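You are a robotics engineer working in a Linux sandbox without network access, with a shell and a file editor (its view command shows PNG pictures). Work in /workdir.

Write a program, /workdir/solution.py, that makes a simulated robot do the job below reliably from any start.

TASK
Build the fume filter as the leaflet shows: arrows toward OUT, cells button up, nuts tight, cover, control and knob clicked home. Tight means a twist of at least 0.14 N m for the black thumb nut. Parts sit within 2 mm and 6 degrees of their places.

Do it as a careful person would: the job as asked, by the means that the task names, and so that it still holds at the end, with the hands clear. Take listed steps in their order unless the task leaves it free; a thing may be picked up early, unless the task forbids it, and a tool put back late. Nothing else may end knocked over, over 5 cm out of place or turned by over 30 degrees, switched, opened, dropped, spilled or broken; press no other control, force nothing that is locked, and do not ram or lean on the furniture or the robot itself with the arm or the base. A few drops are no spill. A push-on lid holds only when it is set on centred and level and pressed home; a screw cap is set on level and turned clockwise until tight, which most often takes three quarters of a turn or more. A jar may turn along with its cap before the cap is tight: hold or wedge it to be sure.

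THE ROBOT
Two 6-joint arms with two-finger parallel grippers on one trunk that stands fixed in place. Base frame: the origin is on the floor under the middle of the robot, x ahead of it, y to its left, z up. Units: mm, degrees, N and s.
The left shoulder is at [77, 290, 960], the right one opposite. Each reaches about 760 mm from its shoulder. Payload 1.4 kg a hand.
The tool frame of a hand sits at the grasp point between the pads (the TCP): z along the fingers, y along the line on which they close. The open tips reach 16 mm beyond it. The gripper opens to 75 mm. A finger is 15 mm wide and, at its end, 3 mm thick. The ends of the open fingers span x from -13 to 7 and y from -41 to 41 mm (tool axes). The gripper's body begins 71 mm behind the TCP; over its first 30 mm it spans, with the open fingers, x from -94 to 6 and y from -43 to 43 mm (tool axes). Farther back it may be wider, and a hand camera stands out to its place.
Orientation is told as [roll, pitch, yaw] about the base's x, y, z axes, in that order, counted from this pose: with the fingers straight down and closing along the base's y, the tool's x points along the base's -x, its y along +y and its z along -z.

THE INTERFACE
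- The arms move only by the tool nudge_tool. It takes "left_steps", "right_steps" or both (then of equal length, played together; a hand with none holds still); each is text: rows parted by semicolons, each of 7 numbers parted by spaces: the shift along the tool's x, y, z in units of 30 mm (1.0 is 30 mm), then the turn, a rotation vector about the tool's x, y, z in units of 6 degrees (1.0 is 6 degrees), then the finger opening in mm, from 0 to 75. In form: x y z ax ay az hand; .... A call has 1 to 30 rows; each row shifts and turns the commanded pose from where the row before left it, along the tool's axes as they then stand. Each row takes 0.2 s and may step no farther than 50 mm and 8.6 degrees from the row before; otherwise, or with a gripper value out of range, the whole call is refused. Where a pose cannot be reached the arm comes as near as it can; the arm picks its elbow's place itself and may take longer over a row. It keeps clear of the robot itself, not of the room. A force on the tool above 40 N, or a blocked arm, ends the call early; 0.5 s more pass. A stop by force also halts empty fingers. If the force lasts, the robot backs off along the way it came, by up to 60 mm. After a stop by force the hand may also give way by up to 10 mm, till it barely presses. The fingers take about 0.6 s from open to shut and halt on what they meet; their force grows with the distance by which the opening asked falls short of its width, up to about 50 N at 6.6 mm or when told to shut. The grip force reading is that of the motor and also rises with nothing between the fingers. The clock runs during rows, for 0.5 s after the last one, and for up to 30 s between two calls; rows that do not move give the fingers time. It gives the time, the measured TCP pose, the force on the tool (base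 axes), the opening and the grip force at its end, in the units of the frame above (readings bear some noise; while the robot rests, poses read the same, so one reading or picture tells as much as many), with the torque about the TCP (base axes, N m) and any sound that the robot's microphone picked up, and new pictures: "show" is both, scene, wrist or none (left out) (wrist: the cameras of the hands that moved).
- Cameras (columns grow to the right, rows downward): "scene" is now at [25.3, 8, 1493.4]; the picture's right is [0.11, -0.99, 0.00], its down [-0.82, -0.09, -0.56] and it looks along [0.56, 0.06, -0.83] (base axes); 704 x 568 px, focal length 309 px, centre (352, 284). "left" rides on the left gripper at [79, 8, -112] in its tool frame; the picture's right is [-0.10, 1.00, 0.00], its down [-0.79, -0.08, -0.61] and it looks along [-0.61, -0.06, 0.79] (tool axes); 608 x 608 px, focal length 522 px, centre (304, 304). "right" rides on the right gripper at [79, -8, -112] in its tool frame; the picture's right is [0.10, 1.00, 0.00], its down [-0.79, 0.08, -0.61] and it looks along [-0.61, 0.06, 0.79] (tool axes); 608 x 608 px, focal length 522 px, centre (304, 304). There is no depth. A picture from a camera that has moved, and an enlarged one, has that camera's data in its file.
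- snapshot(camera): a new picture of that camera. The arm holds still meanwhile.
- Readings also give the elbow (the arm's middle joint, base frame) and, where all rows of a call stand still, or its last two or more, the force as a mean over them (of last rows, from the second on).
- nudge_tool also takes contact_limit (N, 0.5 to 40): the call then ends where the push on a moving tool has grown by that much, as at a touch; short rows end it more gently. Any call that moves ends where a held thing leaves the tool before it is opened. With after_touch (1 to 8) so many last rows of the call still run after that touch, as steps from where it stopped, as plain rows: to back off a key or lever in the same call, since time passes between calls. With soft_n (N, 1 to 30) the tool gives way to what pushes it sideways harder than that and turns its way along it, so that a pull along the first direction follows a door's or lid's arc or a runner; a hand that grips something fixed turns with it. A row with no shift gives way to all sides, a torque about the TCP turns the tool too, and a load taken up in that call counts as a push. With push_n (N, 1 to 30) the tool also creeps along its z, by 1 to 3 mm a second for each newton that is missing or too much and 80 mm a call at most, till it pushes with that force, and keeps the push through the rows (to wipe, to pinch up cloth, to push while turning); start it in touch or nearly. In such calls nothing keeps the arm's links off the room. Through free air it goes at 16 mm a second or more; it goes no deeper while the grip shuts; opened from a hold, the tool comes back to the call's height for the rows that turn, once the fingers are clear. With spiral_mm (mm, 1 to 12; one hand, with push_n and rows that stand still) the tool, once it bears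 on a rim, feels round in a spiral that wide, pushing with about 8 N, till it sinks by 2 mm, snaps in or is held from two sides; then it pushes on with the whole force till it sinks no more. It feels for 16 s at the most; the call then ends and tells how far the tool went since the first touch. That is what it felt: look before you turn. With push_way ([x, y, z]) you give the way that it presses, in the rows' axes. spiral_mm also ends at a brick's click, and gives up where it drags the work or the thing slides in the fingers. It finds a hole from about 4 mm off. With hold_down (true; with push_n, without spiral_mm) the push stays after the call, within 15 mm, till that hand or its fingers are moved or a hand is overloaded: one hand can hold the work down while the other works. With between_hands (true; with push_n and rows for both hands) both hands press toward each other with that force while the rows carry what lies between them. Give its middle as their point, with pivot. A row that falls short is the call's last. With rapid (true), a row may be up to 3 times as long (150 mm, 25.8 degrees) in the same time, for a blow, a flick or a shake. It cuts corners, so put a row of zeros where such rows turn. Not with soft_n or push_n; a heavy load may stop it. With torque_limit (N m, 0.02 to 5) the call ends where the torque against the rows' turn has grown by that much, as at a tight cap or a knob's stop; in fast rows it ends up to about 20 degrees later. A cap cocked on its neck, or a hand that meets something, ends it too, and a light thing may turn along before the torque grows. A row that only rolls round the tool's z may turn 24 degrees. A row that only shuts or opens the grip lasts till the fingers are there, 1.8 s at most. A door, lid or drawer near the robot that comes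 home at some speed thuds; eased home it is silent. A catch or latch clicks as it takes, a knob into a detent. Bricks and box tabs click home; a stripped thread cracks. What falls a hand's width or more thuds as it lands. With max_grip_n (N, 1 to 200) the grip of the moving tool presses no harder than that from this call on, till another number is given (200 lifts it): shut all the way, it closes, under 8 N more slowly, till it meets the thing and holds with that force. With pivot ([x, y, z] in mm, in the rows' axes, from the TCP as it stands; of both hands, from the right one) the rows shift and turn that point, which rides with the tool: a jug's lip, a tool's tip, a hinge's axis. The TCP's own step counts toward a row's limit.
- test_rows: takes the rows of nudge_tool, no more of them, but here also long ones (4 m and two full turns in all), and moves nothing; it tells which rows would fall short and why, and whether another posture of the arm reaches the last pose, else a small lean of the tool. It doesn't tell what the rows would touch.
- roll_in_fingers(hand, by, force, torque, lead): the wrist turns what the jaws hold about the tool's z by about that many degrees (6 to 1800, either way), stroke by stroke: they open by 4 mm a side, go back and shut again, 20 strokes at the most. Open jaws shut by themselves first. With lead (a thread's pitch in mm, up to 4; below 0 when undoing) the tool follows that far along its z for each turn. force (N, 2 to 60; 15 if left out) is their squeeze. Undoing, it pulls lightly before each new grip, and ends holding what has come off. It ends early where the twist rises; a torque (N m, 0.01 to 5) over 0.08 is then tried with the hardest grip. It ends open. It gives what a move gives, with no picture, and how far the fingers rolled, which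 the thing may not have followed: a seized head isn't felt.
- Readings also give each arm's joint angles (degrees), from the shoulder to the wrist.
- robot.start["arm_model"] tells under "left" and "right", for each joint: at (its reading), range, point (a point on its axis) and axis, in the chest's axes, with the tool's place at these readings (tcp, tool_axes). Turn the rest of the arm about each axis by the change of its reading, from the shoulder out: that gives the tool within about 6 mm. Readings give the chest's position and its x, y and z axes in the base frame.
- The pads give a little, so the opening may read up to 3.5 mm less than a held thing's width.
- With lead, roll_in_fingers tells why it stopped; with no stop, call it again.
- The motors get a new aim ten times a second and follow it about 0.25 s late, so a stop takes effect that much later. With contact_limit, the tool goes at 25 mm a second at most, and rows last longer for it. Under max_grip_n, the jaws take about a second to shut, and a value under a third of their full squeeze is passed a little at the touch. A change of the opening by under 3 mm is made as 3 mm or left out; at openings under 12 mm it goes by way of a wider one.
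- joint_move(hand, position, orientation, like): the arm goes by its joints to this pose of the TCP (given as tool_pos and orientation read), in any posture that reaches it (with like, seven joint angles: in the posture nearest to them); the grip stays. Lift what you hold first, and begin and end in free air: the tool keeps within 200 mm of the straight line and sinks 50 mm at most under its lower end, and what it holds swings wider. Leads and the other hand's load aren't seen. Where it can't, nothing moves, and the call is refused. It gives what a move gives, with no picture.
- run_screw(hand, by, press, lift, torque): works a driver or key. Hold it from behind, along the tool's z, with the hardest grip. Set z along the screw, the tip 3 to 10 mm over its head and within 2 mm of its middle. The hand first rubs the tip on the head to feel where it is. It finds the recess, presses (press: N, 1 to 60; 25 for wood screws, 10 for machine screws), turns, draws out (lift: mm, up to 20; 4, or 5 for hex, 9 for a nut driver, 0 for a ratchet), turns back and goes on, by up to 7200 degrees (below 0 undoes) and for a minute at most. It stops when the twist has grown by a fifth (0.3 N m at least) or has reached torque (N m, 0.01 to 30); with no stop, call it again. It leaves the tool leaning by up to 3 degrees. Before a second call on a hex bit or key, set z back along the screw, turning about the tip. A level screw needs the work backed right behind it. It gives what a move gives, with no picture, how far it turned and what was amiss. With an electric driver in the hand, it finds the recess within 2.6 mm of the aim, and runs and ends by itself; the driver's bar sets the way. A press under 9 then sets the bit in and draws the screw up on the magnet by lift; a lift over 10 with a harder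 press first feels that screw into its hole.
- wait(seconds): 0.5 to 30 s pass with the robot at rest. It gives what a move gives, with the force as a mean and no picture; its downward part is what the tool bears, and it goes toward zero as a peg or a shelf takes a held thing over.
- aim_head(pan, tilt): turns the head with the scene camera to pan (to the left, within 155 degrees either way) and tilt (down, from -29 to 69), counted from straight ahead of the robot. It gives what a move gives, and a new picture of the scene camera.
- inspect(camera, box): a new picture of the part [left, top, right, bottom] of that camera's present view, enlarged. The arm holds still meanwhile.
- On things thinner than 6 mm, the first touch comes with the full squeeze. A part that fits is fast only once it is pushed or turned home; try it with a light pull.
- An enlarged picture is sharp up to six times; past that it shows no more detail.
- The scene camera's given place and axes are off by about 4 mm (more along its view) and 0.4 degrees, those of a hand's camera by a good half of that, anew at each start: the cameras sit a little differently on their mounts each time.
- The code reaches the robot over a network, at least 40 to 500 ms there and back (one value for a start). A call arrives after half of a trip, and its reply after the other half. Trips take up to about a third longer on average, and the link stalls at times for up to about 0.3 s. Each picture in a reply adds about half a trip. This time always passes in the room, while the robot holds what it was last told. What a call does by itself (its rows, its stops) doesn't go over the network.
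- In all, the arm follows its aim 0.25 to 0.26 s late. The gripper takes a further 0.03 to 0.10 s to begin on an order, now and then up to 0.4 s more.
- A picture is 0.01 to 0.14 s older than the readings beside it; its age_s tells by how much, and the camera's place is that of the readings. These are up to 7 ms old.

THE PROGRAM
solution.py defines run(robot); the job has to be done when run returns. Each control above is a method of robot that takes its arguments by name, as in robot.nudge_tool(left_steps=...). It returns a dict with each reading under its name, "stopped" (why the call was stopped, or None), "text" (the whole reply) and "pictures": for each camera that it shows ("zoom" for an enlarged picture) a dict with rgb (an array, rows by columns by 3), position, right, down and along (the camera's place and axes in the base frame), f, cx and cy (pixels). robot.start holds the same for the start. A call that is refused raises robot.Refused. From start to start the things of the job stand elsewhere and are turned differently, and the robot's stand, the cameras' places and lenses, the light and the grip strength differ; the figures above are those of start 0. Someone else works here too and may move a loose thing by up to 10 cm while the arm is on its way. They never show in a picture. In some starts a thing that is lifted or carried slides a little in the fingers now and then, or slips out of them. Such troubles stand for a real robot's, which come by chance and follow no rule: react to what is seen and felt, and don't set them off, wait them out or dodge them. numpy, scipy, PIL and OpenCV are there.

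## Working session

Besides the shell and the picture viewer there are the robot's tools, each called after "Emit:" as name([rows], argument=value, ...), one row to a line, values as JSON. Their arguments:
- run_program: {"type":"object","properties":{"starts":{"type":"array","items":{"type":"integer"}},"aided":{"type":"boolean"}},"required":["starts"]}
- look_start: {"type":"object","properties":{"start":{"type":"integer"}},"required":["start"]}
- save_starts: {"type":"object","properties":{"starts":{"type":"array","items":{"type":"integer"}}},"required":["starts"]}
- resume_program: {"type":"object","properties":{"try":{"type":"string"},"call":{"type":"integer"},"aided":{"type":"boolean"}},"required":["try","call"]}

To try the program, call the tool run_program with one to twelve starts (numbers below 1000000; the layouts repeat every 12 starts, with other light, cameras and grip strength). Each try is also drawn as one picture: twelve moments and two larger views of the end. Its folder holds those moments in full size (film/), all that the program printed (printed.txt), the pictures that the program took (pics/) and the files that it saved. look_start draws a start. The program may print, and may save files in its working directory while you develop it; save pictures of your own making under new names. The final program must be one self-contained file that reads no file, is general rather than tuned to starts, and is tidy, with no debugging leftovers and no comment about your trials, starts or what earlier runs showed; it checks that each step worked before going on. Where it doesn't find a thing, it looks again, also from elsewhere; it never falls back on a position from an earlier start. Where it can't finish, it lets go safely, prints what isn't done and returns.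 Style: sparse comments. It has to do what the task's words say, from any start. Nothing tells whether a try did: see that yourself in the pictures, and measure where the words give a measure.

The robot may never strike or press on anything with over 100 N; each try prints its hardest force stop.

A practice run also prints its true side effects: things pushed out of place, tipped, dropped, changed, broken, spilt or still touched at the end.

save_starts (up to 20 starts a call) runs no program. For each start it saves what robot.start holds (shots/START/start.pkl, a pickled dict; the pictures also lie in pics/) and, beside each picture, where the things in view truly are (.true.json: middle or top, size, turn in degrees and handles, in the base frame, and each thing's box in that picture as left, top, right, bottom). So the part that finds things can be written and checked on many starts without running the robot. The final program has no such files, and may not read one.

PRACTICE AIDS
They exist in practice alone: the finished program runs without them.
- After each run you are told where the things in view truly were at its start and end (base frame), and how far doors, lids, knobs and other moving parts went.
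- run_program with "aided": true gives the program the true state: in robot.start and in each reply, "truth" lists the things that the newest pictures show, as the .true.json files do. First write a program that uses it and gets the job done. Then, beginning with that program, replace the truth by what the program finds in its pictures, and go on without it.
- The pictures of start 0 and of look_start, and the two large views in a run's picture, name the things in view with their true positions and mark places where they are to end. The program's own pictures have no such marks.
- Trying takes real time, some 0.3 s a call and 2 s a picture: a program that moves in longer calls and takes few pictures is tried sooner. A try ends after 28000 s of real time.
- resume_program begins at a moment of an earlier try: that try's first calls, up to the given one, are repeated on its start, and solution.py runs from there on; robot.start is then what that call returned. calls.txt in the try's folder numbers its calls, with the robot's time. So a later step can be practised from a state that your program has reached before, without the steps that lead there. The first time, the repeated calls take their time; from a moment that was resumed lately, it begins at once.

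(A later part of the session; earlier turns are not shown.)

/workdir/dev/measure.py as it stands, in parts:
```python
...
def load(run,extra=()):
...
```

```bash
cd /workdir; cat src/a_geo.py src/b_parts.py
```

```text
"""Builds the fume filter: finds the parts by colour and outline, brings the base within
reach, and sets each part in by the hand cameras, checking every step."""
import itertools

import cv2
import numpy as np
from scipy.spatial import ConvexHull
from scipy.spatial.transform import Rotation

DEG = np.pi / 180
UP = np.array([0.0, 0.0, 1.0])
norm = np.linalg.norm


# ---------------------------------------------------------------- frames

def frame(R=None, p=(0, 0, 0)):
    T = np.eye(4)
    if R is not None:
        T[:3, :3] = R
    T[:3, 3] = p
    return T


def shift(x, y, z):
    return frame(p=(x, y, z))


def turn(axis, degrees):
    i, j = (axis + 1) % 3, (axis + 2) % 3
    T = np.eye(4)
    T[i, i] = T[j, j] = np.cos(degrees * DEG)
    T[j, i] = np.sin(degrees * DEG)
    T[i, j] = -T[j, i]
    return T


def inv(T):
    return frame(T[:3, :3].T, -T[:3, :3].T @ T[:3, 3])


def apply(T, P):
    return np.asarray(P, float) @ T[:3, :3].T + T[:3, 3]


def moved(T, x):
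    """T shifted by x[:3] and turned about its own origin by x[3:] (degrees, outer axes)."""
    return frame(cv2.Rodrigues(np.asarray(x[3:], float) * DEG)[0] @ T[:3, :3], T[:3, 3] + x[:3])


def offset(A, B):
    """The x with moved(A, x) == B."""
    return np.r_[B[:3, 3] - A[:3, 3], Rotation.from_matrix(B[:3, :3] @ A[:3, :3].T).as_rotvec() / DEG]


def raised(T, h):
    return shift(0, 0, h) @ T


def angle(a, b):
    return np.arccos(np.clip(a @ b / (norm(a) * norm(b)), -1, 1)) / DEG


def bearing(v):
    return np.arctan2(v[1], v[0]) / DEG


def wrap(a, period=360):
    return (a + period / 2) % period - period / 2


# ---------------------------------------------------------------- shapes

class Solid:
    """A convex piece. Its edge samples are rows of point, tangent, two face normals, sharpness."""

    def __init__(self, points, drawn=True, step=2.5):
        hull = ConvexHull(points)
        eq = hull.equations
        self.corners = hull.points[hull.vertices]
        self.planes = np.unique(eq.round(5), axis=0)
        self.mid = (self.corners.min(0) + self.corners.max(0)) / 2
        self.radius = norm(self.corners - self.mid, axis=1).max()
        rows = [np.zeros((0, 13))]
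        for i, k in itertools.product(range(len(eq) * drawn), range(3)):
            j = hull.neighbors[i, k]
            fold = eq[i, :3] @ eq[j, :3]
            if j > i and fold < 0.9999:
                a, b = hull.points[np.delete(hull.simplices[i], k)]
                if norm(b - a) > 1.45 or fold < 0.95 and norm(b - a) > 0.5:
                    rows.append(stroke(a, b, eq[i, :3], eq[j, :3], fold < 0.5, step))
        self.edges = np.vstack(rows)


def stroke(a, b, n1=UP, n2=UP, sharp=True, step=2.5):
    a, b = np.array(a, float), np.array(b, float)
    n = max(1, round(norm(b - a) / step))
    rest = np.r_[(b - a) / norm(b - a), n1, n2, sharp]
    return np.c_[a + np.outer((np.arange(n) + 0.5) / n, b - a), np.tile(rest, (n, 1))]


def outline(points):
    return np.vstack([stroke(a, b) for a, b in zip(points, np.roll(points, 1, 0))])


def circle(r, z, x=0, y=0, n=32):
    a = np.arange(n) * 2 * np.pi / n
    return np.c_[x + 1.003 * r * np.cos(a), y + 1.003 * r * np.sin(a), np.full(n, z)]


def rect(w, d, z, x=0, y=0, r=0):
    arc = np.linspace(0, 90, 4 if r > 2 else 2 if r else 1)
    return np.array([(x + sx * (w / 2 - r) + r * np.cos((a + 90 * k) * DEG),
                      y + sy * (d / 2 - r) + r * np.sin((a + 90 * k) * DEG), z)
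                     for k, (sx, sy) in enumerate(((1, 1), (-1, 1), (-1, -1), (1, -1))) for a in arc])


def block(w, d, z0, z1, x=0, y=0, top=0, foot=0, r=0, **kw):
    levels = ((z0, foot), (z0 + foot, 0), (z1 - top, 0), (z1, top))
    return Solid(np.vstack([rect(w - 2 * c, d - 2 * c, z, x, y, max(r - c, 0)) for z, c in levels]), **kw)


def drum(r, z0, z1, x=0, y=0, top=0, foot=0, n=32, **kw):
    levels = ((z0, foot), (z0 + foot, 0), (z1 - top, 0), (z1, top))
    return Solid(np.vstack([circle(r - c, z, x, y, n) for z, c in levels]), **kw)


class Shape:
    def __init__(self, solids, marks=()):
        self.solids = solids
        self.edges = np.vstack([s.edges for s in solids] + list(marks))
        self.corners = np.vstack([s.corners for s in solids])
        self.low, self.high = self.corners.min(0), self.corners.max(0)
        self.mid = (self.low + self.high) / 2
        self.radius = norm(self.corners - self.mid, axis=1).max()

    def hides(self, eye, P, grow):
        """Which of the points P lie behind the shape, swollen by grow, as seen from eye."""
        d = P - eye
        length = norm(d, axis=1)
        out = np.zeros(len(P), bool)

        def passing(piece, among):
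            c = piece.mid - eye
            t = np.clip(d[among] @ c / length[among], 0, length[among])
            return among[c @ c - 2 * t * (d[among] @ c) / length[among] + t * t < (piece.radius + abs(grow)) ** 2]

        near = passing(self, np.arange(len(P)))
        for s in self.solids if len(near) else ():
            k = passing(s, near)
            rate = d[k] @ s.planes[:, :3].T
            t = (grow - s.planes[:, :3] @ eye - s.planes[:, 3]) / np.where(abs(rate) < 1e-9, 1e-9, rate)
            enter = np.where(rate <= -1e-9, t, 0).max(1)
            leave = np.where(rate > -1e-9, t, 1).min(1)
            out[k] |= enter < np.minimum(leave, 1)
        return out

    def distance(self, P, within=25.0):
        """A lower bound of each point's distance from the shape, cut off at within."""
        out = np.full(len(P), within)
        near = np.flatnonzero(((P > self.low - within) & (P < self.high + within)).all(1))
        for s in self.solids if len(near) else ():
            out[near] = np.minimum(out[near], (P[near] @ s.planes[:, :3].T + s.planes[:, 3]).max(1))
        return out


class Node:
    """A frame that rides on its parent: a hand, a finger, a camera or a part."""

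    def __init__(self, T, parent=None, shape=None, grow=-0.2):
        self.T, self.parent, self.shape, self.grow = T, parent, shape, grow

    @property
    def world(self):
        return self.T if self.parent is None else self.parent.world @ self.T

    def chain(self):
        return [self] + (self.parent.chain() if self.parent else [])

    def attach(self, parent):
        self.T = self.world if parent is None else inv(parent.world) @ self.world
        self.parent = parent


# ---------------------------------------------------------------- the kit

CHANNEL, POST, FLOOR = 10, 42, 6
RIBS = (-66.3, -52.5, -36.7, -8.9, 9.9, 28.7, 52.5, 66.3)
SLOTS = [(a + b) / 2 for a, b in zip(RIBS, RIBS[1:])]
HOLDER, SOCKET = (-42, -47), (44, -46)


def base_shape():
    solids = [block(150, 126, 2, FLOOR, top=0.5, foot=0.3, r=6, step=4),
              block(56.1, 28.1, 5, 21, *HOLDER, top=0.3, r=1.4),
              block(35.4, 29.6, 5, 12.2, *SOCKET, top=0.8)]
    marks = [outline(rect(31, 24.9, 12.2, *SOCKET))]
    for s in (1, -1):
        solids += [block(135.5, 4.4, 5, 27, 0, CHANNEL + s * 27.7, top=1.1, step=4),
                   drum(6, 5, 56.6, 0, CHANNEL + s * POST, top=0.6, n=20),
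                   drum(3, 55, 80, 0, CHANNEL + s * POST, top=1.2, n=12)]
        solids += [block(2.8, 6.7, 5, 26, x, CHANNEL + s * 24.65, top=1.0, step=5) for x in RIBS]
        marks.append(outline(circle(9.3, 21, HOLDER[0] + 13 * s, HOLDER[1])))
    return Shape(solids, marks)


def panel_shape(t, corner=1.0):
    face = rect(50, 50, 0, r=corner)
    return Shape([Solid([(x, y, z) for x in (-t / 2, t / 2) for y, z, _ in face])])


def hood_shape():
    solids = [block(136, 60, 6.5, 9.5, top=0.4), block(60, 14, 8, 23.5, top=1.5, r=2)]
    for s in (1, -1):
        solids += [block(136, 3, -23.5, 6.5, 0, s * 28.5), block(24, 25, 6.5, 9.5, 0, s * 41.5, r=1.5)]
    return Shape(solids, [outline(circle(3.5, 9.5, 0, s * POST, 16)) for s in (1, -1)])


class Kind:
    """axes: which of x, y, z it may be turned half round and stay the same."""

    def __init__(self, name, shape, colour, axes='', is_round=False, squeeze=20, bite=11):
        self.name, self.shape, self.colour, self.is_round = name, shape, colour, is_round
        self.squeeze, self.bite = squeeze, bite
        self.twins = [np.eye(4)] + [turn('xyz'.index(a), 180) for a in axes]
        self.size = shape.high - shape.low


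BASE = Kind('base', base_shape(), 'grey')
GRILLE = Kind('grille', panel_shape(10), 'slate', 'xyz')
DUST = Kind('dust filter', panel_shape(12), 'green', 'xyz')
PLEATED = Kind('pleated filter', panel_shape(24), 'blue')
CARBON = Kind('carbon cartridge', panel_shape(15), 'orange', 'xyz')
FAN = Kind('fan', panel_shape(20, 1.8), 'black')
CELL = Kind('cell', Shape([drum(9, -17, 17, top=0.6, foot=0.6)], [outline(circle(7.6, 17, n=24))]),
            'purple', is_round=True)
COVER = Kind('cell cover', Shape([block(53, 27, -12, 12, top=1, r=1.6)]), 'yellow', 'z', squeeze=30)
CONTROL = Kind('speed control', Shape([block(30, 24, -10, 10, top=0.8, foot=0.5, r=0.8),
                                       drum(5, 9, 11, n=16), drum(3, 10, 20, top=1, n=12)]),
               'navy', 'z', squeeze=30)
HOOD = Kind('hood', hood_shape(), 'teal', 'z', squeeze=45)
RING = Kind('damper ring', Shape([drum(9, -4, 4, top=0.5, foot=0.5)]), 'red', 'x', True, 12, 6)
NUT = Kind('thumb nut', Shape([drum(11, -6.5, 6.5, top=0.4, foot=0.4)], [outline(circle(4.2, 6.5, n=16))]),
           'black', 'x', True, bite=9)
KNOB = Kind('knob', Shape([drum(10.1, -7, 7, top=1.1, foot=0.3)]), 'orange', '', True, 30, 9)
PANELS = (GRILLE, DUST, PLEATED, CARBON, FAN)


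class Part(Node):
    def __init__(self, kind, T):
        super().__init__(T, None, kind.shape)
        self.kind, self.step = kind, None


def resting(kind, R, x, y, table):
    """The pose of a part that lies on the table, turned by R."""
    T = frame(R[:3, :3], (x, y, table))
    return T if kind is BASE else raised(T, table - apply(T, kind.shape.corners)[:, 2].min())
```

```bash
cd /workdir; cat src/c_see.py src/d_find.py
```

```text
# ---------------------------------------------------------------- fitting outlines to pictures

def camera_frame(picture):
    u, _, vt = np.linalg.svd(np.array([picture['right'], picture['down'], picture['along']], float).T)
    return frame(u @ vt, picture['position'])


class View:
    def __init__(self, picture, camera):
        self.rgb, self.camera, self.f = picture['rgb'], camera, picture['f']
        self.centre = np.array([picture['cx'], picture['cy']]) - 0.5
        self.size = np.array(self.rgb.shape[1::-1])
        self.tone = cv2.GaussianBlur(np.log(self.rgb.astype(np.float32) + 15), (0, 0), 1.0)
        self.gx, self.gy = (cv2.Sobel(self.tone, -1, i, 1 - i) / 8 for i in (1, 0))
        self.noise = max(float(np.median(norm(self.gx[::3, ::3], axis=2))), 0.003)

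    def project(self, P):
        d = apply(inv(self.camera.world), P)
        return self.centre + self.f * d[..., :2] / np.maximum(d[..., 2:], 1), d[..., 2]

    def on_level(self, u, z):
        C = self.camera.world
        u = np.asarray(u, float)
        ray = np.concatenate([(u - self.centre) / self.f, np.ones(u.shape[:-1] + (1,))], -1) @ C[:3, :3].T
        return C[:3, 3] + ray * (z - C[2, 3]) / np.minimum(ray[..., 2:], -0.02)

    def inside(self, u, margin=4):
        return ((u > margin) & (u < self.size - 1 - margin)).all(-1)

    def contour(self, node, others):
        """The edge samples of node that this view should show."""
        W, eye = node.world, self.camera.world[:3, 3]
        E = node.shape.edges
        look = apply(inv(W), eye) - E[:, :3]
        a, b = (look * E[:, 6:9]).sum(1) > 0, (look * E[:, 9:12]).sum(1) > 0
        E = E[(a != b) | (a & (E[:, 12] > 0))]
        u, depth = self.project(apply(W, E[:, :3]))
        E = E[self.inside(u) & (depth > 20)]
        for other in [node] + [o for o in others if o is not node]:
            if len(E):
                A = inv(other.world)
                grow = -0.2 if other is node else other.grow
                E = E[~other.shape.hides(apply(A, eye), apply(A @ W, E[:, :3]), grow)]
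        return E

    def normals(self, node, E):
        W = node.world
        P = apply(W, E[:, :3])
        u, depth = self.project(P)
        t = self.project(P + 0.01 * E[:, 3:6] @ W[:3, :3].T)[0] - u
        t /= norm(t, axis=1, keepdims=True) + 1e-12
        return P, u, np.c_[-t[:, 1], t[:, 0]], depth

    def match(self, u, n, spread):
        """For each sample the offset along n to the likeliest picture edge, and its weight."""
        reach = int(min(2.5 * spread.max() + 2, 45))
        s = np.arange(-reach, reach + 1, dtype=np.float32)
        at = (u[:, None] + n[:, None] * s[:, None]).astype(np.float32)
        gx, gy = (cv2.remap(g, at, None, cv2.INTER_LINEAR) for g in (self.gx, self.gy))
        nx, ny = (n[:, k, None, None].astype(np.float32) for k in (0, 1))
        across, along = norm(gx * nx + gy * ny, axis=2), norm(gy * nx - gx * ny, axis=2)
        a, b, c = across[:, :-2], across[:, 1:-1], across[:, 2:]
        peak = (b > a) & (b >= c)
        where = s[1:-1] + np.where(peak, (a - c) / (2 * np.minimum(a - 2 * b + c, -1e-9)), 0)
        power = np.maximum(b - 1.5 * along[:, 1:-1], 0) / (3 * self.noise)
        w = peak * power ** 2 / (1 + power ** 2) * np.minimum(power / 5, 1) ** 0.3
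        w = w * np.exp(-0.5 * (where / spread[:, None]) ** 2)
        total = (w * w).sum(1)
        return (w * w * where).sum(1) / (total + 1e-12), w.max(1)

    def support(self, node, others, slack=0.45):
        """The share of the node's expected edges that the picture shows, and their number."""
        E = self.contour(node, others)
        if not len(E):
            return 0.0, 0
        _, u, n, depth = self.normals(node, E)
        return float(self.match(u, n, np.maximum(slack * self.f / depth, 1.0))[1].mean()), len(E)

    def best_shift(self, u, n, reach):
        """The shift in pixels that lays the samples on the most edges of their direction."""
        k = max(1, int(reach / 12))
        J = np.dstack([(self.gx ** 2).sum(2), (self.gx * self.gy).sum(2), (self.gy ** 2).sum(2)])
        power = J[..., 0] + J[..., 2]
        J = np.dstack([J[..., 0] - J[..., 2], 2 * J[..., 1]]) / (power + (5 * self.noise) ** 2)[..., None]
        J = cv2.GaussianBlur(J, (0, 0), max(k * 0.8, 1.0))
        g = np.arange(-(reach // k) * k, reach + 1, k)
        X = np.clip(u[:, 0, None, None] + g + 0.5, 0, self.size[0] - 1).astype(int)
        Y = np.clip(u[:, 1, None, None] + g[:, None] + 0.5, 0, self.size[1] - 1).astype(int)
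        way = np.c_[n[:, 0] ** 2 - n[:, 1] ** 2, 2 * n[:, 0] * n[:, 1]]
        score = (np.maximum(np.einsum('nyxc,nc->nyx', J[Y, X], way), 0) ** 1.5).mean(0)
        score *= 1 - 0.15 * (g ** 2 + g[:, None] ** 2) / reach ** 2
        y, x = np.unravel_index(score.argmax(), score.shape)
        return np.array([g[x], g[y]], float), float(score.max())


def fit(views, seen, free, others, spreads, prior=None):
    """Moves the free nodes (node: six sigmas) till the edges of the seen ones lie on the pictures.
    Spreads are the search widths of the rounds, in mm. Returns each free node's covariance."""
    nodes = list(free)
    prior = {n: n.T for n in nodes} | (prior or {})
    stiff = np.concatenate([1 / np.asarray(free[n], float) ** 2 for n in nodes])
    for k, spread in enumerate(spreads):
        if k % 3 == 0:
            samples = [(v, s, v.contour(s, others)) for v in views for s in seen]
        H = np.diag(stiff)
        g = stiff * np.concatenate([offset(n.T, prior[n]) for n in nodes])
        for v, s, E in samples:
            if len(E) < 3:
                continue
            P, u, n, depth = v.normals(s, E)
            scale = v.f / depth
            r, w = v.match(u, n, np.maximum(spread * scale, 0.8))
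            w = w / (0.4 ** 2 + (0.15 * scale) ** 2 + (0.6 * spread * scale) ** 2)
            G = scale[:, None] * np.c_[n, -(n * (u - v.centre)).sum(1) / v.f] @ v.camera.world[:3, :3].T
            J = np.zeros((len(E), len(g)))
            for sign, chain in ((1, s.chain()), (-1, v.camera.chain())):
                for node in set(chain) & set(nodes):
                    A = node.parent.world[:3, :3] if node.parent else np.eye(3)
                    i = 6 * nodes.index(node)
                    J[:, i:i + 6] += sign * np.c_[G @ A, DEG * np.cross(P - node.world[:3, 3], G) @ A]
            H += J.T @ (J * w[:, None])
            g += J.T @ (w * r)
        for node, x in zip(nodes, np.linalg.solve(H, g).reshape(-1, 6)):
            node.T = moved(node.T, x)
    C = np.linalg.inv(H)
    return {n: C[6 * i:6 * i + 6, 6 * i:6 * i + 6] for i, n in enumerate(nodes)}


# ---------------------------------------------------------------- finding parts

# log(red / green), log(blue / green) and the range of log brightness, all against the table's
PAINTS = {'grey': (0.17, -0.22, -0.5, 0.9), 'slate': (0.12, -0.10, -2.0, -0.1), 'black': (0.16, -0.15, -2.5, -0.15),
          'navy': (0.01, 0.14, -1.5, -0.1), 'blue': (-0.28, 0.35, -1.8, 0.3), 'green': (-0.50, -0.72, -1.8, 0.4),
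          'teal': (-0.87, -0.19, -1.8, 0.5), 'red': (1.25, -0.23, -1.8, 0.5), 'orange': (0.87, -1.0, -1.8, 0.6),
          'yellow': (0.38, -1.55, -1.5, 0.8), 'purple': (0.45, 0.42, -1.5, 0.6)}
ON_TABLE = (1.5, 1.5, 0.05, 0.1, 0.1, 2.0)


def silhouette(view, shape, T, mask, corner=(0, 0)):
    for s in shape.solids:
        u, depth = view.project(apply(T, s.corners))
        if (depth > 5).sum() > 2:
            hull = cv2.convexHull(np.clip((u[depth > 5] - corner) * 8, -1e5, 1e5).round().astype(np.int32))
            cv2.fillConvexPoly(mask, hull, 1, shift=3)
    return mask


def covered(view, nodes):
    mask = np.zeros(view.rgb.shape[:2], np.uint8)
    for node in nodes:
        silhouette(view, node.shape, node.world, mask)
    return mask


def swell(mask, by):
    return cv2.dilate(mask.astype(np.uint8), cv2.getStructuringElement(cv2.MORPH_ELLIPSE, (2 * by + 1,) * 2))


def rests(kind, toppled):
    """The ways in which a kind can lie on the table, as turns from upright."""
    ways = [np.eye(4)]
    if toppled and kind is not BASE:
        ways.append(turn(1, 90))
        if kind in (COVER, CONTROL):
            ways.append(turn(0, 90))
        if kind is HOOD:
            ways = [np.eye(4), turn(0, 166), turn(0, 46), turn(1, 90)]
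    return ways


class Finder:
    """Tells the table from the parts in one view, and looks for parts of a kind."""

    def __init__(self, view, level, arms):
        self.view, self.level, self.arms = view, level, arms
        tone = np.log(cv2.GaussianBlur(view.rgb.astype(np.float32), (0, 0), 1.0) + 8)
        hue = np.dstack([tone[..., 0] - tone[..., 1], tone[..., 2] - tone[..., 1], tone.mean(2)])
        self.blind = swell(covered(view, arms), 6) > 0
        ground = view.on_level(np.dstack(np.indices(self.blind.shape)[::-1]), level)
        near = (abs(ground[..., 0] - 530) < 200) & (abs(ground[..., 1]) < 420) & ~self.blind
        sample = hue[near] if near.sum() > 2000 else hue.reshape(-1, 3)
        self.hue = hue - np.median(sample, axis=0)
        self.table = np.exp(-(norm(self.hue[..., :2], axis=2) / 0.085) ** 4) * (self.hue[..., 2] > -1.3)
        self.table[self.blind] = 0

    def paint(self, name):
        a, b, dark, bright = PAINTS[name]
        strong = np.hypot(a, b) > 0.4
        start = np.array(PAINTS['grey'][:2]) * (name != 'blue') if strong else np.zeros(2)
        way, d = np.array([a, b]) - start, self.hue[..., :2] - start
        t = np.clip(d @ way / (way @ way), 0.45 if strong else 0.85, 1.5 if strong else 1.3)
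        width = 0.05 + 0.17 * t * norm(way)
        like = np.exp(-(norm(d - t[..., None] * way, axis=2) / width) ** 4)
        lit = (self.hue[..., 2] > dark) & (self.hue[..., 2] < bright)
        return (like * lit * (1 - self.table) * ~self.blind).astype(np.float32)

    def merit(self, part, paint, known):
        """How well the view bears out a part at its pose; 0 where it speaks against it."""
        eye = self.view.camera.world[:3, 3]
        others = [k for k in known if k is not part]
        nearer = [k for k in others if norm(k.world[:3, 3] - eye) < norm(part.world[:3, 3] - eye)]
        body = covered(self.view, [part])
        shown = (body > 0) & ~self.blind & (covered(self.view, nearer) == 0)
        rim = (swell(body, 5) > swell(body, 2)) & ~self.blind & (swell(covered(self.view, others), 2) == 0)
        if shown.sum() < max(0.3 * body.sum(), 20) or not rim.any():
            return 0.0
        edges, _ = self.view.support(part, others + self.arms, 1.0)
        own, bare, spill = paint[shown].mean(), self.table[shown].mean(), paint[rim].mean()
        if own < 0.12 or bare > 0.3 or spill > 0.45 or edges < 0.3:
            return 0.0
        return max(edges + 0.5 * min(own, 0.6) - 1.5 * bare - spill + 0.2 * self.table[rim].mean(), 0.0)

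    def guesses(self, kind, paint, known, toppled):
        view = self.view
        taken = swell(covered(view, known), 1) > 0
        fresh = paint * ~taken
        gain = (fresh + 0.25 * (1 - self.table - fresh) * ~(taken | self.blind) - self.table).astype(np.float32)
        blobs = cv2.morphologyEx((fresh > 0.5).astype(np.uint8), cv2.MORPH_OPEN, np.ones((2, 2), np.uint8))
        _, _, stats, centres = cv2.connectedComponentsWithStats(swell(blobs, 2))
        found = []
        for (left, top, w, h, area), centre in zip(stats[1:], centres[1:]):
            x, y, _ = view.on_level(centre, self.level + kind.size[2] / 2)
            scale = view.f / view.project(np.array([x, y, self.level]))[1]
            least = np.prod(np.sort(kind.size)[:2]) * scale ** 2
            if not (200 < x < 860 and abs(y) < 620 and 0.25 * least < area < 60 * least):
                continue
            pad = int(kind.shape.radius * scale * 1.3) + 8
            region = [cv2.copyMakeBorder(m, *[2 * pad] * 4, cv2.BORDER_CONSTANT)
                      [top:top + h + 4 * pad, left:left + w + 4 * pad] for m in (gain, fresh)]
            for k, rest in enumerate(rests(kind, toppled)):
                span = 1 if kind.is_round and k == 0 else 360 if kind in (BASE, CONTROL, HOOD) else 180
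                trials = []
                for yaw in range(0, span, 10):
                    T = resting(kind, turn(2, yaw) @ rest, x, y, self.level)
                    at = view.project(T[:3, 3])[0]
                    body = silhouette(view, kind.shape, T, np.zeros((2 * pad + 1,) * 2, np.uint8), at - pad)
                    score = sum(sign * cv2.matchTemplate(m, t.astype(np.float32), cv2.TM_CCORR) for sign, m, t in
                                ((1, region[0], body), (-0.7, region[1], swell(body, 4) - swell(body, 1))))
                    _, best, _, (u, v) = cv2.minMaxLoc(score)
                    T[:3, 3] = view.on_level((left + u - pad, top + v - pad), T[2, 3])
                    trials.append((best / body.sum() * body.sum() ** 0.3, T))
                value = np.array([t[0] for t in trials])
                found += [trials[i] for i in np.argsort(-value)
                          if value[i] > 0 and value[i] >= max(value[i - 1], value[(i + 1) % len(value)])][:4]
        return [T for _, T in sorted(found, key=lambda t: -t[0])[:10]]

    def find(self, kind, known, toppled):
        """The best part of this kind that is not among the known ones, or None."""
        paint = self.paint(kind.colour)
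        best, mark = None, 0.45
        for T in self.guesses(kind, paint, known, toppled):
            part = Part(kind, T)
            fit([self.view], [part], {part: (4, 4, 0.05, 0.1, 0.1, 8)}, known + self.arms, (3, 2, 2, 1.5, 1, 0.7))
            clash = any(k.shape.distance(apply(inv(k.world), T[None, :3, 3]))[0] < 0 for k in known)
            merit = 0 if clash else self.merit(part, paint, known)
            if merit > mark:
                best, mark = part, merit
        if best:
            best.merit = mark
        return best
```

```bash
cd /workdir; cat dev/kin.py dev/data.py dev/t_find.py dev/mont.py; cat solution.py | tail -40
```

```text
import numpy as np, pickle, json
from scipy.spatial.transform import Rotation as Rot
R0 = np.diag([-1.0, 1.0, -1.0])
SIDE = {'left': 1.0, 'right': -1.0}
TCP = np.array([44.0, 0.0, 166.3])
QLO = np.array([-148, -88, 2, -88, 2, -118.]); QHI = np.array([173, 118, 175, 88, 178, 118.])
def rx(a): c, s = np.cos(np.radians(a)), np.sin(np.radians(a)); return np.array([[1, 0, 0], [0, c, -s], [0, s, c]])
def ry(a): c, s = np.cos(np.radians(a)), np.sin(np.radians(a)); return np.array([[c, 0, s], [0, 1, 0], [-s, 0, c]])
def rz(a): c, s = np.cos(np.radians(a)), np.sin(np.radians(a)); return np.array([[c, -s, 0], [s, c, 0], [0, 0, 1]])
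def rpy(o): return rz(o[2]) @ ry(o[1]) @ rx(o[0]) @ R0
def to_rpy(R): return Rot.from_matrix(R @ R0).as_euler('xyz', degrees=True)
def fk(h, q):
    s = SIDE[h]; A = rz(-s * q[0]); psi = q[1] + q[2] + q[3] - 180
    w = np.array([20., 0, 0]) + ry(q[1]) @ [0, 0, 264.] + ry(q[1] + q[2] - 90) @ [245., 0, 60] + ry(psi) @ [0, 0, -74.]
    R = A @ ry(psi) @ rx(s * (q[4] - 90)) @ rz(s * q[5]) @ R0
    return np.array([60, 300 * s, 960.]) + A @ w + R @ TCP, R
def ik(h, p, R):
    s = SIDE[h]; w = np.asarray(p, float) - R @ TCP - [60, 300 * s, 960.]
    t = np.degrees(np.arctan2(w[1], w[0])); M = rz(-t) @ R @ R0
    psi = np.degrees(np.arctan2(M[0, 2], M[2, 2])); a5 = -np.degrees(np.arcsin(np.clip(M[1, 2], -1, 1))); a6 = np.degrees(np.arctan2(M[1, 0], M[1, 1]))
    e = rz(-t) @ w - [20, 0, 0] - ry(psi) @ [0, 0, -74.]
    L = np.hypot(245, 60); d = np.hypot(e[0], e[2]); c = (d * d - 264 ** 2 - L * L) / (2 * 264 * L)
    if abs(c) > 1: return None
    b = np.arccos(c); q2 = np.degrees(np.arctan2(e[0], e[2]) - np.arctan2(L * np.sin(b), 264 + L * np.cos(b)))
    q3 = np.degrees(b + np.arctan2(60, 245))
    return np.array([-s * t, q2, q3, psi + 180 - q2 - q3, 90 + s * a5, s * a6])
def joints(r, h): return np.delete(np.array(r[h + '_joint angles'], float), 2)
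def pose(r, h): return np.array(r[h + '_tool_pos'], float), rpy(r[h + '_orientation'])
def fmt(rows): return '; '.join(' '.join('%.5f' % v for v in r) for r in rows)
def row(pa, Ra, pb, Rb, g): return list(Ra.T @ (pb - pa) / 30) + list(Rot.from_matrix(Ra.T @ Rb).as_rotvec(degrees=True) / 6) + [g]
def project(pic, P):
    d = np.asarray(P, float) - pic['position']; z = d @ np.array(pic['along'])
    return np.stack([pic['cx'] + pic['f'] * (d @ np.array(pic['right'])) / z, pic['cy'] + pic['f'] * (d @ np.array(pic['down'])) / z], -1)
def zoom_at(robot, cam, pic, P, k=6):
    u, v = project(pic, P); H, W = pic['rgb'].shape[:2]; w, h = W / k, H / k
    l = min(max(u - w / 2, 0), W - w); t = min(max(v - h / 2, 0), H - h)
    return robot.inspect(camera=cam, box=[l, t, l + w, t + h])
def leaned(h, p, lean, j6=0., side=0.):
    s = SIDE[h]; t = np.degrees(np.arctan2(p[1] - 300 * s, p[0] - 60))
    for _ in range(5):
        R = rz(t) @ ry(-lean) @ rx(side) @ rz(j6) @ R0
        w = np.asarray(p) - R @ TCP; t = np.degrees(np.arctan2(w[1] - 300 * s, w[0] - 60))
    return R
class Rec:
    def __init__(s, robot):
        s.robot = robot; s.start = robot.start; s.Refused = robot.Refused; s.log = [('start', {}, robot.start, None)]; s.tag = None
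    def __getattr__(s, name):
        f = getattr(s.robot, name)
        def call(**kw):
            r = f(**kw); s.log.append((name, kw, r, s.tag)); return r
        return call
    def save(s): pickle.dump(s.log, open('log.pkl', 'wb'))
class Arm:
    def __init__(s, robot, h):
        s.robot, s.h, s.r = robot, h, robot.start; s.p, s.R = pose(s.r, h); s.g = min(75, s.r[h + '_opening'])
    def q(s): return ik(s.h, s.p, s.R)
    def play(s, poses, **kw):
        out = []; p0, Q0 = s.p, s.R
        for p, R in poses:
            rv = Rot.from_matrix(Q0.T @ R).as_rotvec(); n = int(max(np.linalg.norm(p - p0) / 48, np.degrees(np.linalg.norm(rv)) / 8.3)) + 1
            out += [(p0 + (p - p0) * i / n, Q0 @ Rot.from_rotvec(rv * i / n).as_matrix()) for i in range(1, n + 1)]; p0, Q0 = p, R
        poses = out
        for i in range(0, len(poses), 30):
            rows = []
            for p, R in poses[i:i + 30]:
                rows.append(row(s.p, s.R, p, R, s.g)); s.p, s.R = p, R
            s.robot.tag = (s.h, s.q())
            s.r = s.robot.nudge_tool(**{s.h + '_steps': fmt(rows)}, **kw)
        return s.r
    def goq(s, q, n=1, hold=0, **kw):
        q0 = s.q(); q = np.asarray(q, float)
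        while True:
            P = [fk(s.h, q0 + (q - q0) * i / n) for i in range(n + 1)]
            if all(np.linalg.norm(b[0] - a[0]) < 40 and Rot.from_matrix(a[1].T @ b[1]).magnitude() < np.radians(8) for a, b in zip(P, P[1:])): break
            n += 1
        return s.play(P[1:] + P[-1:] * hold, **kw)
    def go(s, p, R, **kw): return s.goq(ik(s.h, p, R), **kw)
    def line(s, p, R=None, step=30., hold=0, **kw):
        R = s.R if R is None else R; p = np.asarray(p, float); rv = Rot.from_matrix(s.R.T @ R).as_rotvec()
        n = max(1, int(np.ceil(max(np.linalg.norm(p - s.p) / step, np.degrees(np.linalg.norm(rv)) / 7))))
        P = [(s.p + (p - s.p) * i / n, s.R @ Rot.from_rotvec(rv * i / n).as_matrix()) for i in range(1, n + 1)]
        return s.play(P + P[-1:] * hold, **kw)
    def jm(s, p, R):
        s.p, s.R = np.asarray(p, float), R; s.robot.tag = (s.h, s.q())
        s.r = s.robot.joint_move(hand=s.h, position=[float(v) for v in p], orientation=[float(v) for v in to_rpy(R)]); return s.r
    def grip(s, g, n=1, **kw):
        s.g = g; return s.play([(s.p, s.R)] * n, **kw)
def run(robot):
    robot = Rec(robot)
    try: go(robot)
    finally: robot.save()
import sys,pickle,json,time,glob; sys.path.insert(0,'/workdir/dev')
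from mont import mont
import kin
for f in sorted(glob.glob('/workdir/src/[a-d]_*.py')): exec(open(f).read())
np.set_printoptions(precision=2,suppress=True,linewidth=200)
KIND={'filter base':BASE,'filter grille':GRILLE,'dust filter':DUST,'pleated filter':PLEATED,'carbon cartridge':CARBON,'filter fan':FAN,'filter hood':HOOD,'damper ring':RING,'battery cell':CELL,'black thumb nut':NUT,'cell cover':COVER,'speed control':CONTROL,'speed knob':KNOB}
LAY=json.load(open('/workdir/dev/layouts.json'))
def true_parts(s): return [Part(KIND[t['name']],resting(KIND[t['name']],turn(2,t['yaw']),*t['centre'][:2],740)) for t in LAY[str(s%12)]]
def surveys():
    for d in sorted(glob.glob('/workdir/runs/014_start*')):
        L=pickle.load(open(d+'/log.pkl','rb'))
        if len(L)<5: continue
        a,b=[l[2]['pictures']['zoom'] for l in L[-2:]]
        yield int(d.split('start')[1]),{**a,'rgb':np.hstack([a['rgb'],b['rgb']])}
    for s in range(12):
        for f in sorted(glob.glob(f'/workdir/runs/004_start{s}/pics/*_zoom.png'))[1:3]:
            p=json.load(open(f[:-4]+'.json'));p['rgb']=cv2.imread(f)[:,:,::-1].copy(); yield s,p
def overlay(v,nodes,others,z=1,g=.7):
    im=cv2.resize((255*(v.rgb/255.)**g).astype(np.uint8),None,fx=z,fy=z,interpolation=cv2.INTER_CUBIC)
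    for nd in nodes:
        E=v.contour(nd,others)
        if not len(E): continue
        _,u,n,_=v.normals(nd,E)
        for a,b in zip((u+.5)*z-.5,n):
            t=np.array([b[1],-b[0]])*1.5
            cv2.line(im,tuple(((a-t)*16).astype(int).tolist()),tuple(((a+t)*16).astype(int).tolist()),(255,255,0),1,cv2.LINE_AA,4)
    return im
exec(open('/workdir/dev/data.py').read())
ORDER=[BASE,HOOD,COVER,PLEATED,DUST,CARBON,CARBON,KNOB,CELL,CELL,RING,RING,CONTROL,FAN,GRILLE,GRILLE,NUT,NUT]
ims=[]
for i,(s,pic) in enumerate(surveys()):
    if i>=11: break
    t0=time.time(); cam=Node(camera_frame(pic)); v=View(pic,cam); arms=[Node(shift(250,-340,960)@turn(2,-10),shape=Shape([block(190,170,-20,250,30)]))]
    F=Finder(v,740,arms); K=[]; out=[]; TP=true_parts(s)
    for k in ORDER:
        p=F.find(k,K,len(sys.argv)>1)
        if p is None: out.append(k.name+' MISSING'); continue
        K.append(p); c=[t for t in TP if t.kind is k]
        if not c: continue
        t=min(c,key=lambda t:norm(t.T[:3,3]-p.T[:3,3])); d=p.T[:3,3]-t.T[:3,3]
        if k is BASE: d0=d
        dy=0 if k.is_round else wrap(bearing(p.T[:3,0])-bearing(t.T[:3,0]),360 if k is BASE else 180)
        if norm(d-d0)>7 or abs(dy)>3.5 or abs(p.T[2,2])<.9 or p.merit<.8: out.append('%s %s %.0f m%.2f up%.0f'%(k.name,(d-d0).round(0),dy,p.merit,p.T[2,2]))
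    print(s,'%.1fs'%(time.time()-t0),d0.round(0),out); ims.append(overlay(v,K,K))
mont([ims[i][:,250:1300] for i in(1,8)],'/tmp/m.png',1)
import sys
from PIL import Image, ImageDraw
def mont(files, out, cols=3, w=None, crop=None, labels=True):
    ims=[Image.open(f).convert('RGB') if isinstance(f,str) else Image.fromarray(f) for f in files]
    if crop: ims=[i.crop(crop) for i in ims]
    if w: ims=[i.resize((w,int(i.height*w/i.width)),Image.LANCZOS) for i in ims]
    W=max(i.width for i in ims);H=max(i.height for i in ims)
    rows=(len(ims)+cols-1)//cols
    M=Image.new('RGB',(W*cols,H*rows))
    for k,i in enumerate(ims):
        if labels and isinstance(files[k],str):
            ImageDraw.Draw(i).text((3,3),files[k].replace('runs/','').replace('pics/','')[-40:],fill=(255,255,0))
        M.paste(i,((k%cols)*W,(k//cols)*H))
    M.save(out)
if __name__=='__main__':
    mont(sys.argv[4:],sys.argv[1],int(sys.argv[2]),int(sys.argv[3]) or None)
        out = []; p0, Q0 = s.p, s.R
        for p, R in poses:
            rv = Rot.from_matrix(Q0.T @ R).as_rotvec(); n = int(max(np.linalg.norm(p - p0) / 48, np.degrees(np.linalg.norm(rv)) / 8.3)) + 1
            out += [(p0 + (p - p0) * i / n, Q0 @ Rot.from_rotvec(rv * i / n).as_matrix()) for i in range(1, n + 1)]; p0, Q0 = p, R
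        poses = out
        for i in range(0, len(poses), 30):
            rows = []
            for p, R in poses[i:i + 30]:
                rows.append(row(s.p, s.R, p, R, s.g)); s.p, s.R = p, R
            s.robot.tag = (s.h, s.q())
            s.r = s.robot.nudge_tool(**{s.h + '_steps': fmt(rows)}, **kw)
        return s.r
    def goq(s, q, n=1, hold=0, **kw):
        q0 = s.q(); q = np.asarray(q, float)
        while True:
            P = [fk(s.h, q0 + (q - q0) * i / n) for i in range(n + 1)]
            if all(np.linalg.norm(b[0] - a[0]) < 40 and Rot.from_matrix(a[1].T @ b[1]).magnitude() < np.radians(8) for a, b in zip(P, P[1:])): break
            n += 1
        return s.play(P[1:] + P[-1:] * hold, **kw)
    def go(s, p, R, **kw): return s.goq(ik(s.h, p, R), **kw)
    def line(s, p, R=None, step=30., hold=0, **kw):
        R = s.R if R is None else R; p = np.asarray(p, float); rv = Rot.from_matrix(s.R.T @ R).as_rotvec()
        n = max(1, int(np.ceil(max(np.linalg.norm(p - s.p) / step, np.degrees(np.linalg.norm(rv)) / 7))))
        P = [(s.p + (p - s.p) * i / n, s.R @ Rot.from_rotvec(rv * i / n).as_matrix()) for i in range(1, n + 1)]
        return s.play(P + P[-1:] * hold, **kw)
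    def jm(s, p, R):
        s.p, s.R = np.asarray(p, float), R; s.robot.tag = (s.h, s.q())
        s.r = s.robot.joint_move(hand=s.h, position=[float(v) for v in p], orientation=[float(v) for v in to_rpy(R)]); return s.r
    def grip(s, g, n=1, **kw):
        s.g = g; return s.play([(s.p, s.R)] * n, **kw)
def run(robot):
    robot = Rec(robot)
    try: go(robot)
    finally: robot.save()
def go(robot):
    L, Rr = Arm(robot,'left'), Arm(robot,'right')
    L.go([250,500,960],rpy([0,0,30])); Rr.go([250,-340,960],rpy([0,0,-10]))
    pic=robot.aim_head(pan=0,tilt=54)['pictures']['scene']; H,W=pic['rgb'].shape[:2]
    u=project(pic,[[240,0,740],[820,0,790],[450,30,740]]); h=u[0,1]-u[1,1]; w=h*W/H
    for i in(-1,0): robot.inspect(camera='scene',box=[u[2,0]+i*w,u[1,1],u[2,0]+(i+1)*w,u[0,1]])
```

```bash
cd /workdir; python dev/t_find.py; cat dev/measure.py; ls runs/014_start12 runs/014_start12/pics; python - <<'E'
import json
L=json.load(open('/workdir/dev/layouts.json'))
for s in L:
    print(s,[(t['name'].split()[-1][:4],int(t['centre'][0]),int(t['centre'][1]),int(t['yaw'])) for t in L[s]])
E
```

```text
12 7.3s [ 0. -1. -0.] ['thumb nut [224. 185.   0.] 0 m0.49 up1', 'thumb nut [227. 206.   0.] 0 m0.48 up1']
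13 6.5s [ 2. -0.  0.] ['grille [-0.  2. -0.] -0 m0.78 up1']
14 6.9s [2. 2. 0.] ['thumb nut [159. 264.  -0.] 0 m0.55 up1']
15 7.1s [-4.  8. -0.] ['thumb nut [211. 211.   0.] 0 m0.48 up1']
16 7.1s [ 0.  7. -0.] []
17 7.0s [ 7.  6. -0.] []
18 6.1s [10.  1.  0.] ['thumb nut [257. 435.  -0.] 0 m0.49 up1']
19 7.9s [-8.  0. -0.] ['thumb nut [163. 210.   0.] 0 m0.53 up1']
20 7.2s [10. -1.  0.] ['thumb nut [262. -13.  -0.] 0 m0.61 up1', 'thumb nut [317. 238.  -0.] 0 m0.58 up1']
21 6.5s [-5.  0. -0.] ['thumb nut [228.  84.   0.] 0 m0.53 up1', 'thumb nut [210. 423.   0.] 0 m0.50 up1']
23 6.2s [ 7. -4. -0.] ['fan [2. 0. 0.] 5 m0.79 up1']
import sys,pickle,json,time; sys.path.insert(0,'/workdir/dev')
from mont import mont
import kin
for f in('src/a_geo.py','src/c_see.py','dev/shapes_par.py'): exec(open('/workdir/'+f).read())
np.set_printoptions(precision=2,suppress=True,linewidth=200)
SH={k:make(k,p) for k,p in PAR.items()}
FING={s:finger(s) for s in(1,-1)}; RAIL=Shape([block(101,130,-80,-53,-43.5,drawn=False)])
def load(run,extra=()):
    L=pickle.load(open(f'/workdir/runs/{run}/log.pkl','rb')); tr=json.load(open('/workdir/dev/layouts.json'))[str(int(run.split('start')[1])%12)]
    things=[]
    for t in tr:
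        if t['name'] in NAMES:
            n=Node(shift(*t['centre'][:2],740)@turn(2,t['yaw']),shape=SH[NAMES[t['name']]]); n.kind=NAMES[t['name']]; n.T0=n.T; things.append(n)
    G=[]
    for i,l in enumerate(L[1:],1):
        for h in('left','right'):
            if h in l[2].get('pictures',{}) and l[0]=='nudge_tool':
                p,R=kin.pose(l[2],h); hand=Node(frame(R,p)); pic=l[2]['pictures'][h]; cam=Node(inv(hand.T)@camera_frame(pic),hand); g=l[2][h+'_opening']
                vs=[View(pic,cam)]; k=i+1
                while k<len(L) and L[k][0]=='inspect' and L[k][1]['camera']==h: vs.append(View(L[k][2]['pictures']['zoom'],cam)); k+=1
                body=[Node(shift(0,s*g/2,0),hand,FING[s],3) for s in(1,-1)]+[Node(np.eye(4),hand,RAIL,3)]
                G.append(dict(h=h,hand=hand,read=hand.T,views=vs,body=body,q=kin.joints(l[2],h),cmd=l[3][1]))
    return things,G
def locate(g,things,reach=70):
    v=g['views'][0]; oth=things+g['body']; best=None; hand=g['hand']; T0=hand.T
    for a in(-4,-2,0,2,4):
        C=T0@v.camera.T; hand.T=C@turn(2,a)@inv(v.camera.T)
        S=[v.normals(t,E) for t in things for E in[v.contour(t,oth)] if len(E)]
        u=np.vstack([s[1] for s in S]); n=np.vstack([s[2] for s in S]); k=np.random.default_rng(0).permutation(len(u))[:400]
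        d,sc=v.best_shift(u[k],n[k],reach)
        if best is None or sc>best[0]: best=(sc,C@turn(2,a)@turn(0,np.degrees(d[1]/v.f))@turn(1,-np.degrees(d[0]/v.f))@inv(v.camera.T))
    hand.T=best[1]
    fit([v],things,{hand:[8]*3+[3]*3},oth,[4,4,3,3,2,2,1.5,1.5,1,1,.7,.5])
    return best[0]
if __name__=='__main__':
    things,G=load(sys.argv[1])
    for g in G:
        t0=time.time(); sc=locate(g,things); S=np.array([g['views'][0].support(t,things+g['body']) for t in things])
        g['sup']=S[:,0]@S[:,1]/S[:,1].sum()
        print(g['h'],g['q'].round(0),offset(g['read'],g['hand'].T),'%.2f %.2f %d %.1fs'%(sc,g['sup'],S[:,1].sum(),time.time()-t0))
    mont([overlay(g['views'][0],things,things+g['body']) for g in G[::max(1,len(G)//6)][:6]],'/tmp/m.png',3)
runs/014_start12:
calls.txt
film
film.png
log.pkl
pics
printed.txt
solution.py

runs/014_start12/pics:
000_left.json
000_left.png
000_right.json
000_right.png
000_scene.json
000_scene.png
003_scene.json
003_scene.png
004_zoom.json
004_zoom.png
005_zoom.json
005_zoom.png
0 [('base', 560, -7, -68), ('gril', 443, 383, -81), ('filt', 397, 202, -67), ('filt', 569, 238, -84), ('cart', 483, 264, -98), ('cart', 561, 144, -89), ('fan', 566, 301, -94), ('gril', 691, 122, -123), ('hood', 627, -223, -95), ('ring', 512, -137, -92), ('cell', 508, 199, -125), ('ring', 515, -175, -91), ('cell', 376, 69, -62), ('nut', 442, -256, -81), ('nut', 557, -337, -113), ('cove', 431, -197, -59)]
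1 [('base', 580, 36, -77), ('gril', 383, 222, -60), ('filt', 473, 168, -123), ('filt', 589, 388, -116), ('cart', 495, 252, -62), ('cart', 585, 185, -65), ('fan', 539, 310, -121), ('gril', 728, 240, -65), ('hood', 634, -168, -77), ('ring', 520, -166, -65), ('cell', 380, 75, -77), ('cell', 466, 44, -63), ('nut', 636, -320, -67), ('nut', 585, -307, -87), ('cove', 405, -289, -98), ('cont', 444, -193, -119), ('ring', 528, -254, -116)]
2 [('base', 559, 47, -99), ('gril', 500, 342, -66), ('filt', 570, 190, -121), ('filt', 601, 322, -121), ('cart', 391, 270, -58), ('cart', 669, 209, -75), ('fan', 560, 258, -56), ('gril', 650, 163, -103), ('hood', 621, -162, -96), ('ring', 520, -99, -92), ('cell', 386, 54, -75), ('ring', 517, -172, -114), ('cell', 401, 99, -72), ('nut', 643, -320, -113), ('nut', 553, -314, -124), ('cove', 444, -223, -106), ('cont', 435, -79, -82)]
3 [('base', 559, 22, -64), ('gril', 530, 283, -53), ('filt', 396, 207, -102), ('filt', 535, 356, -61), ('cart', 422, 258, -95), ('cart', 679, 191, -82), ('fan', 601, 259, -109), ('gril', 677, 147, -93), ('hood', 720, -197, -88), ('ring', 392, -28, -102), ('cell', 395, 90, -117), ('ring', 516, -122, -72), ('cell', 518, 213, -92), ('nut', 463, -362, -62), ('cove', 395, -299, -47), ('cont', 386, -143, -104), ('nut', 572, -217, -71)]
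4 [('base', 594, 56, -97), ('gril', 531, 347, -98), ('filt', 450, 196, -66), ('filt', 496, 443, -59), ('cart', 459, 316, -94), ('cart', 561, 201, -118), ('fan', 676, 247, -85), ('gril', 606, 326, -72), ('hood', 646, -138, -64), ('ring', 485, -123, -105), ('cell', 368, 94, -114), ('ring', 527, -125, -98), ('cell', 475, 134, -121), ('nut', 521, -217, -60), ('nut', 571, -297, -91), ('cove', 451, -276, -88)]
5 [('base', 555, 21, -59), ('gril', 588, 335, -75), ('filt', 414, 207, -108), ('filt', 658, 330, -87), ('cart', 455, 289, -56), ('cart', 560, 242, -96), ('fan', 666, 181, -74), ('gril', 735, 252, -65), ('hood', 692, -213, -94), ('ring', 501, -140, -108), ('cell', 557, 156, -57), ('ring', 575, -174, -72), ('cell', 473, 159, -120), ('nut', 576, -280, -65), ('nut', 398, -313, -65), ('cove', 469, -318, -77), ('cont', 385, -71, -99), ('knob', 375, -17, -112)]
6 [('base', 605, 55, -97), ('gril', 474, 361, -69), ('filt', 490, 116, -81), ('filt', 577, 353, -107), ('cart', 419, 252, -88), ('cart', 686, 193, -65), ('fan', 543, 296, -81), ('gril', 692, 268, -114), ('hood', 725, -200, -87), ('cell', 533, 222, -82), ('ring', 487, -241, -129), ('cell', 419, 142, -97), ('nut', 562, -154, -104), ('nut', 467, -368, -62), ('cove', 381, -202, -65), ('cont', 388, -121, -90), ('ring', 615, -113, -72)]
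7 [('base', 619, 21, -99), ('gril', 438, 332, -86), ('filt', 480, 275, -106), ('filt', 553, 247, -95), ('cart', 383, 289, -55), ('cart', 616, 205, -104), ('fan', 652, 288, -80), ('gril', 610, 157, -65), ('hood', 668, -189, -97), ('ring', 501, -102, -99), ('cell', 493, 40, -66), ('ring', 416, -154, -119), ('cell', 517, 200, -75), ('nut', 624, -322, -116), ('nut', 434, -310, -122), ('cove', 469, -253, -89), ('cont', 395, -199, -87)]
8 [('base', 502, 67, -98), ('gril', 362, 351, -51), ('filt', 332, 238, -62), ('filt', 605, 395, -79), ('cart', 505, 213, -87), ('cart', 533, 293, -78), ('fan', 614, 251, -101), ('gril', 572, 209, -77), ('hood', 606, -205, -94), ('ring', 526, -82, -90), ('cell', 317, 124, -82), ('ring', 433, -47, -118), ('cell', 405, 212, -67), ('nut', 514, -193, -96), ('nut', 473, -312, -67), ('cove', 340, -194, -84), ('cont', 418, -172, -116)]
9 [('base', 564, -13, -79), ('gril', 572, 229, -93), ('filt', 529, 110, -122), ('filt', 559, 384, -127), ('cart', 503, 275, -57), ('cart', 638, 205, -102), ('fan', 595, 285, -65), ('gril', 604, 135, -75), ('hood', 672, -253, -104), ('ring', 457, -102, -85), ('cell', 498, 163, -64), ('ring', 501, -153, -73), ('cell', 377, -43, -95), ('nut', 575, -185, -97), ('nut', 570, -286, -112), ('cove', 477, -301, -74), ('cont', 429, -224, -119)]
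10 [('base', 618, -9, -94), ('gril', 447, 368, -66), ('filt', 421, 208, -59), ('filt', 582, 391, -104), ('cart', 457, 292, -95), ('cart', 595, 242, -107), ('fan', 575, 289, -103), ('gril', 679, 137, -92), ('hood', 642, -186, -102), ('ring', 446, -69, -114), ('cell', 397, 54, -71), ('ring', 470, -137, -112), ('cell', 427, 154, -117), ('nut', 422, -352, -95), ('cove', 406, -246, -118), ('cont', 401, -130, -85), ('nut', 515, -287, -86)]
11 [('base', 549, 42, -100), ('gril', 384, 236, -52), ('filt', 458, 254, -90), ('filt', 556, 356, -94), ('cart', 579, 277, -102), ('cart', 516, 173, -93), ('fan', 646, 162, -114), ('gril', 691, 238, -84), ('hood', 647, -264, -122), ('ring', 617, -109, -76), ('cell', 435, 32, -80), ('ring', 503, -179, -74), ('cell', 448, 163, -110), ('nut', 535, -266, -85), ('nut', 493, -276, -73), ('cove', 418, -332, -54), ('cont', 458, -195, -86)]
```

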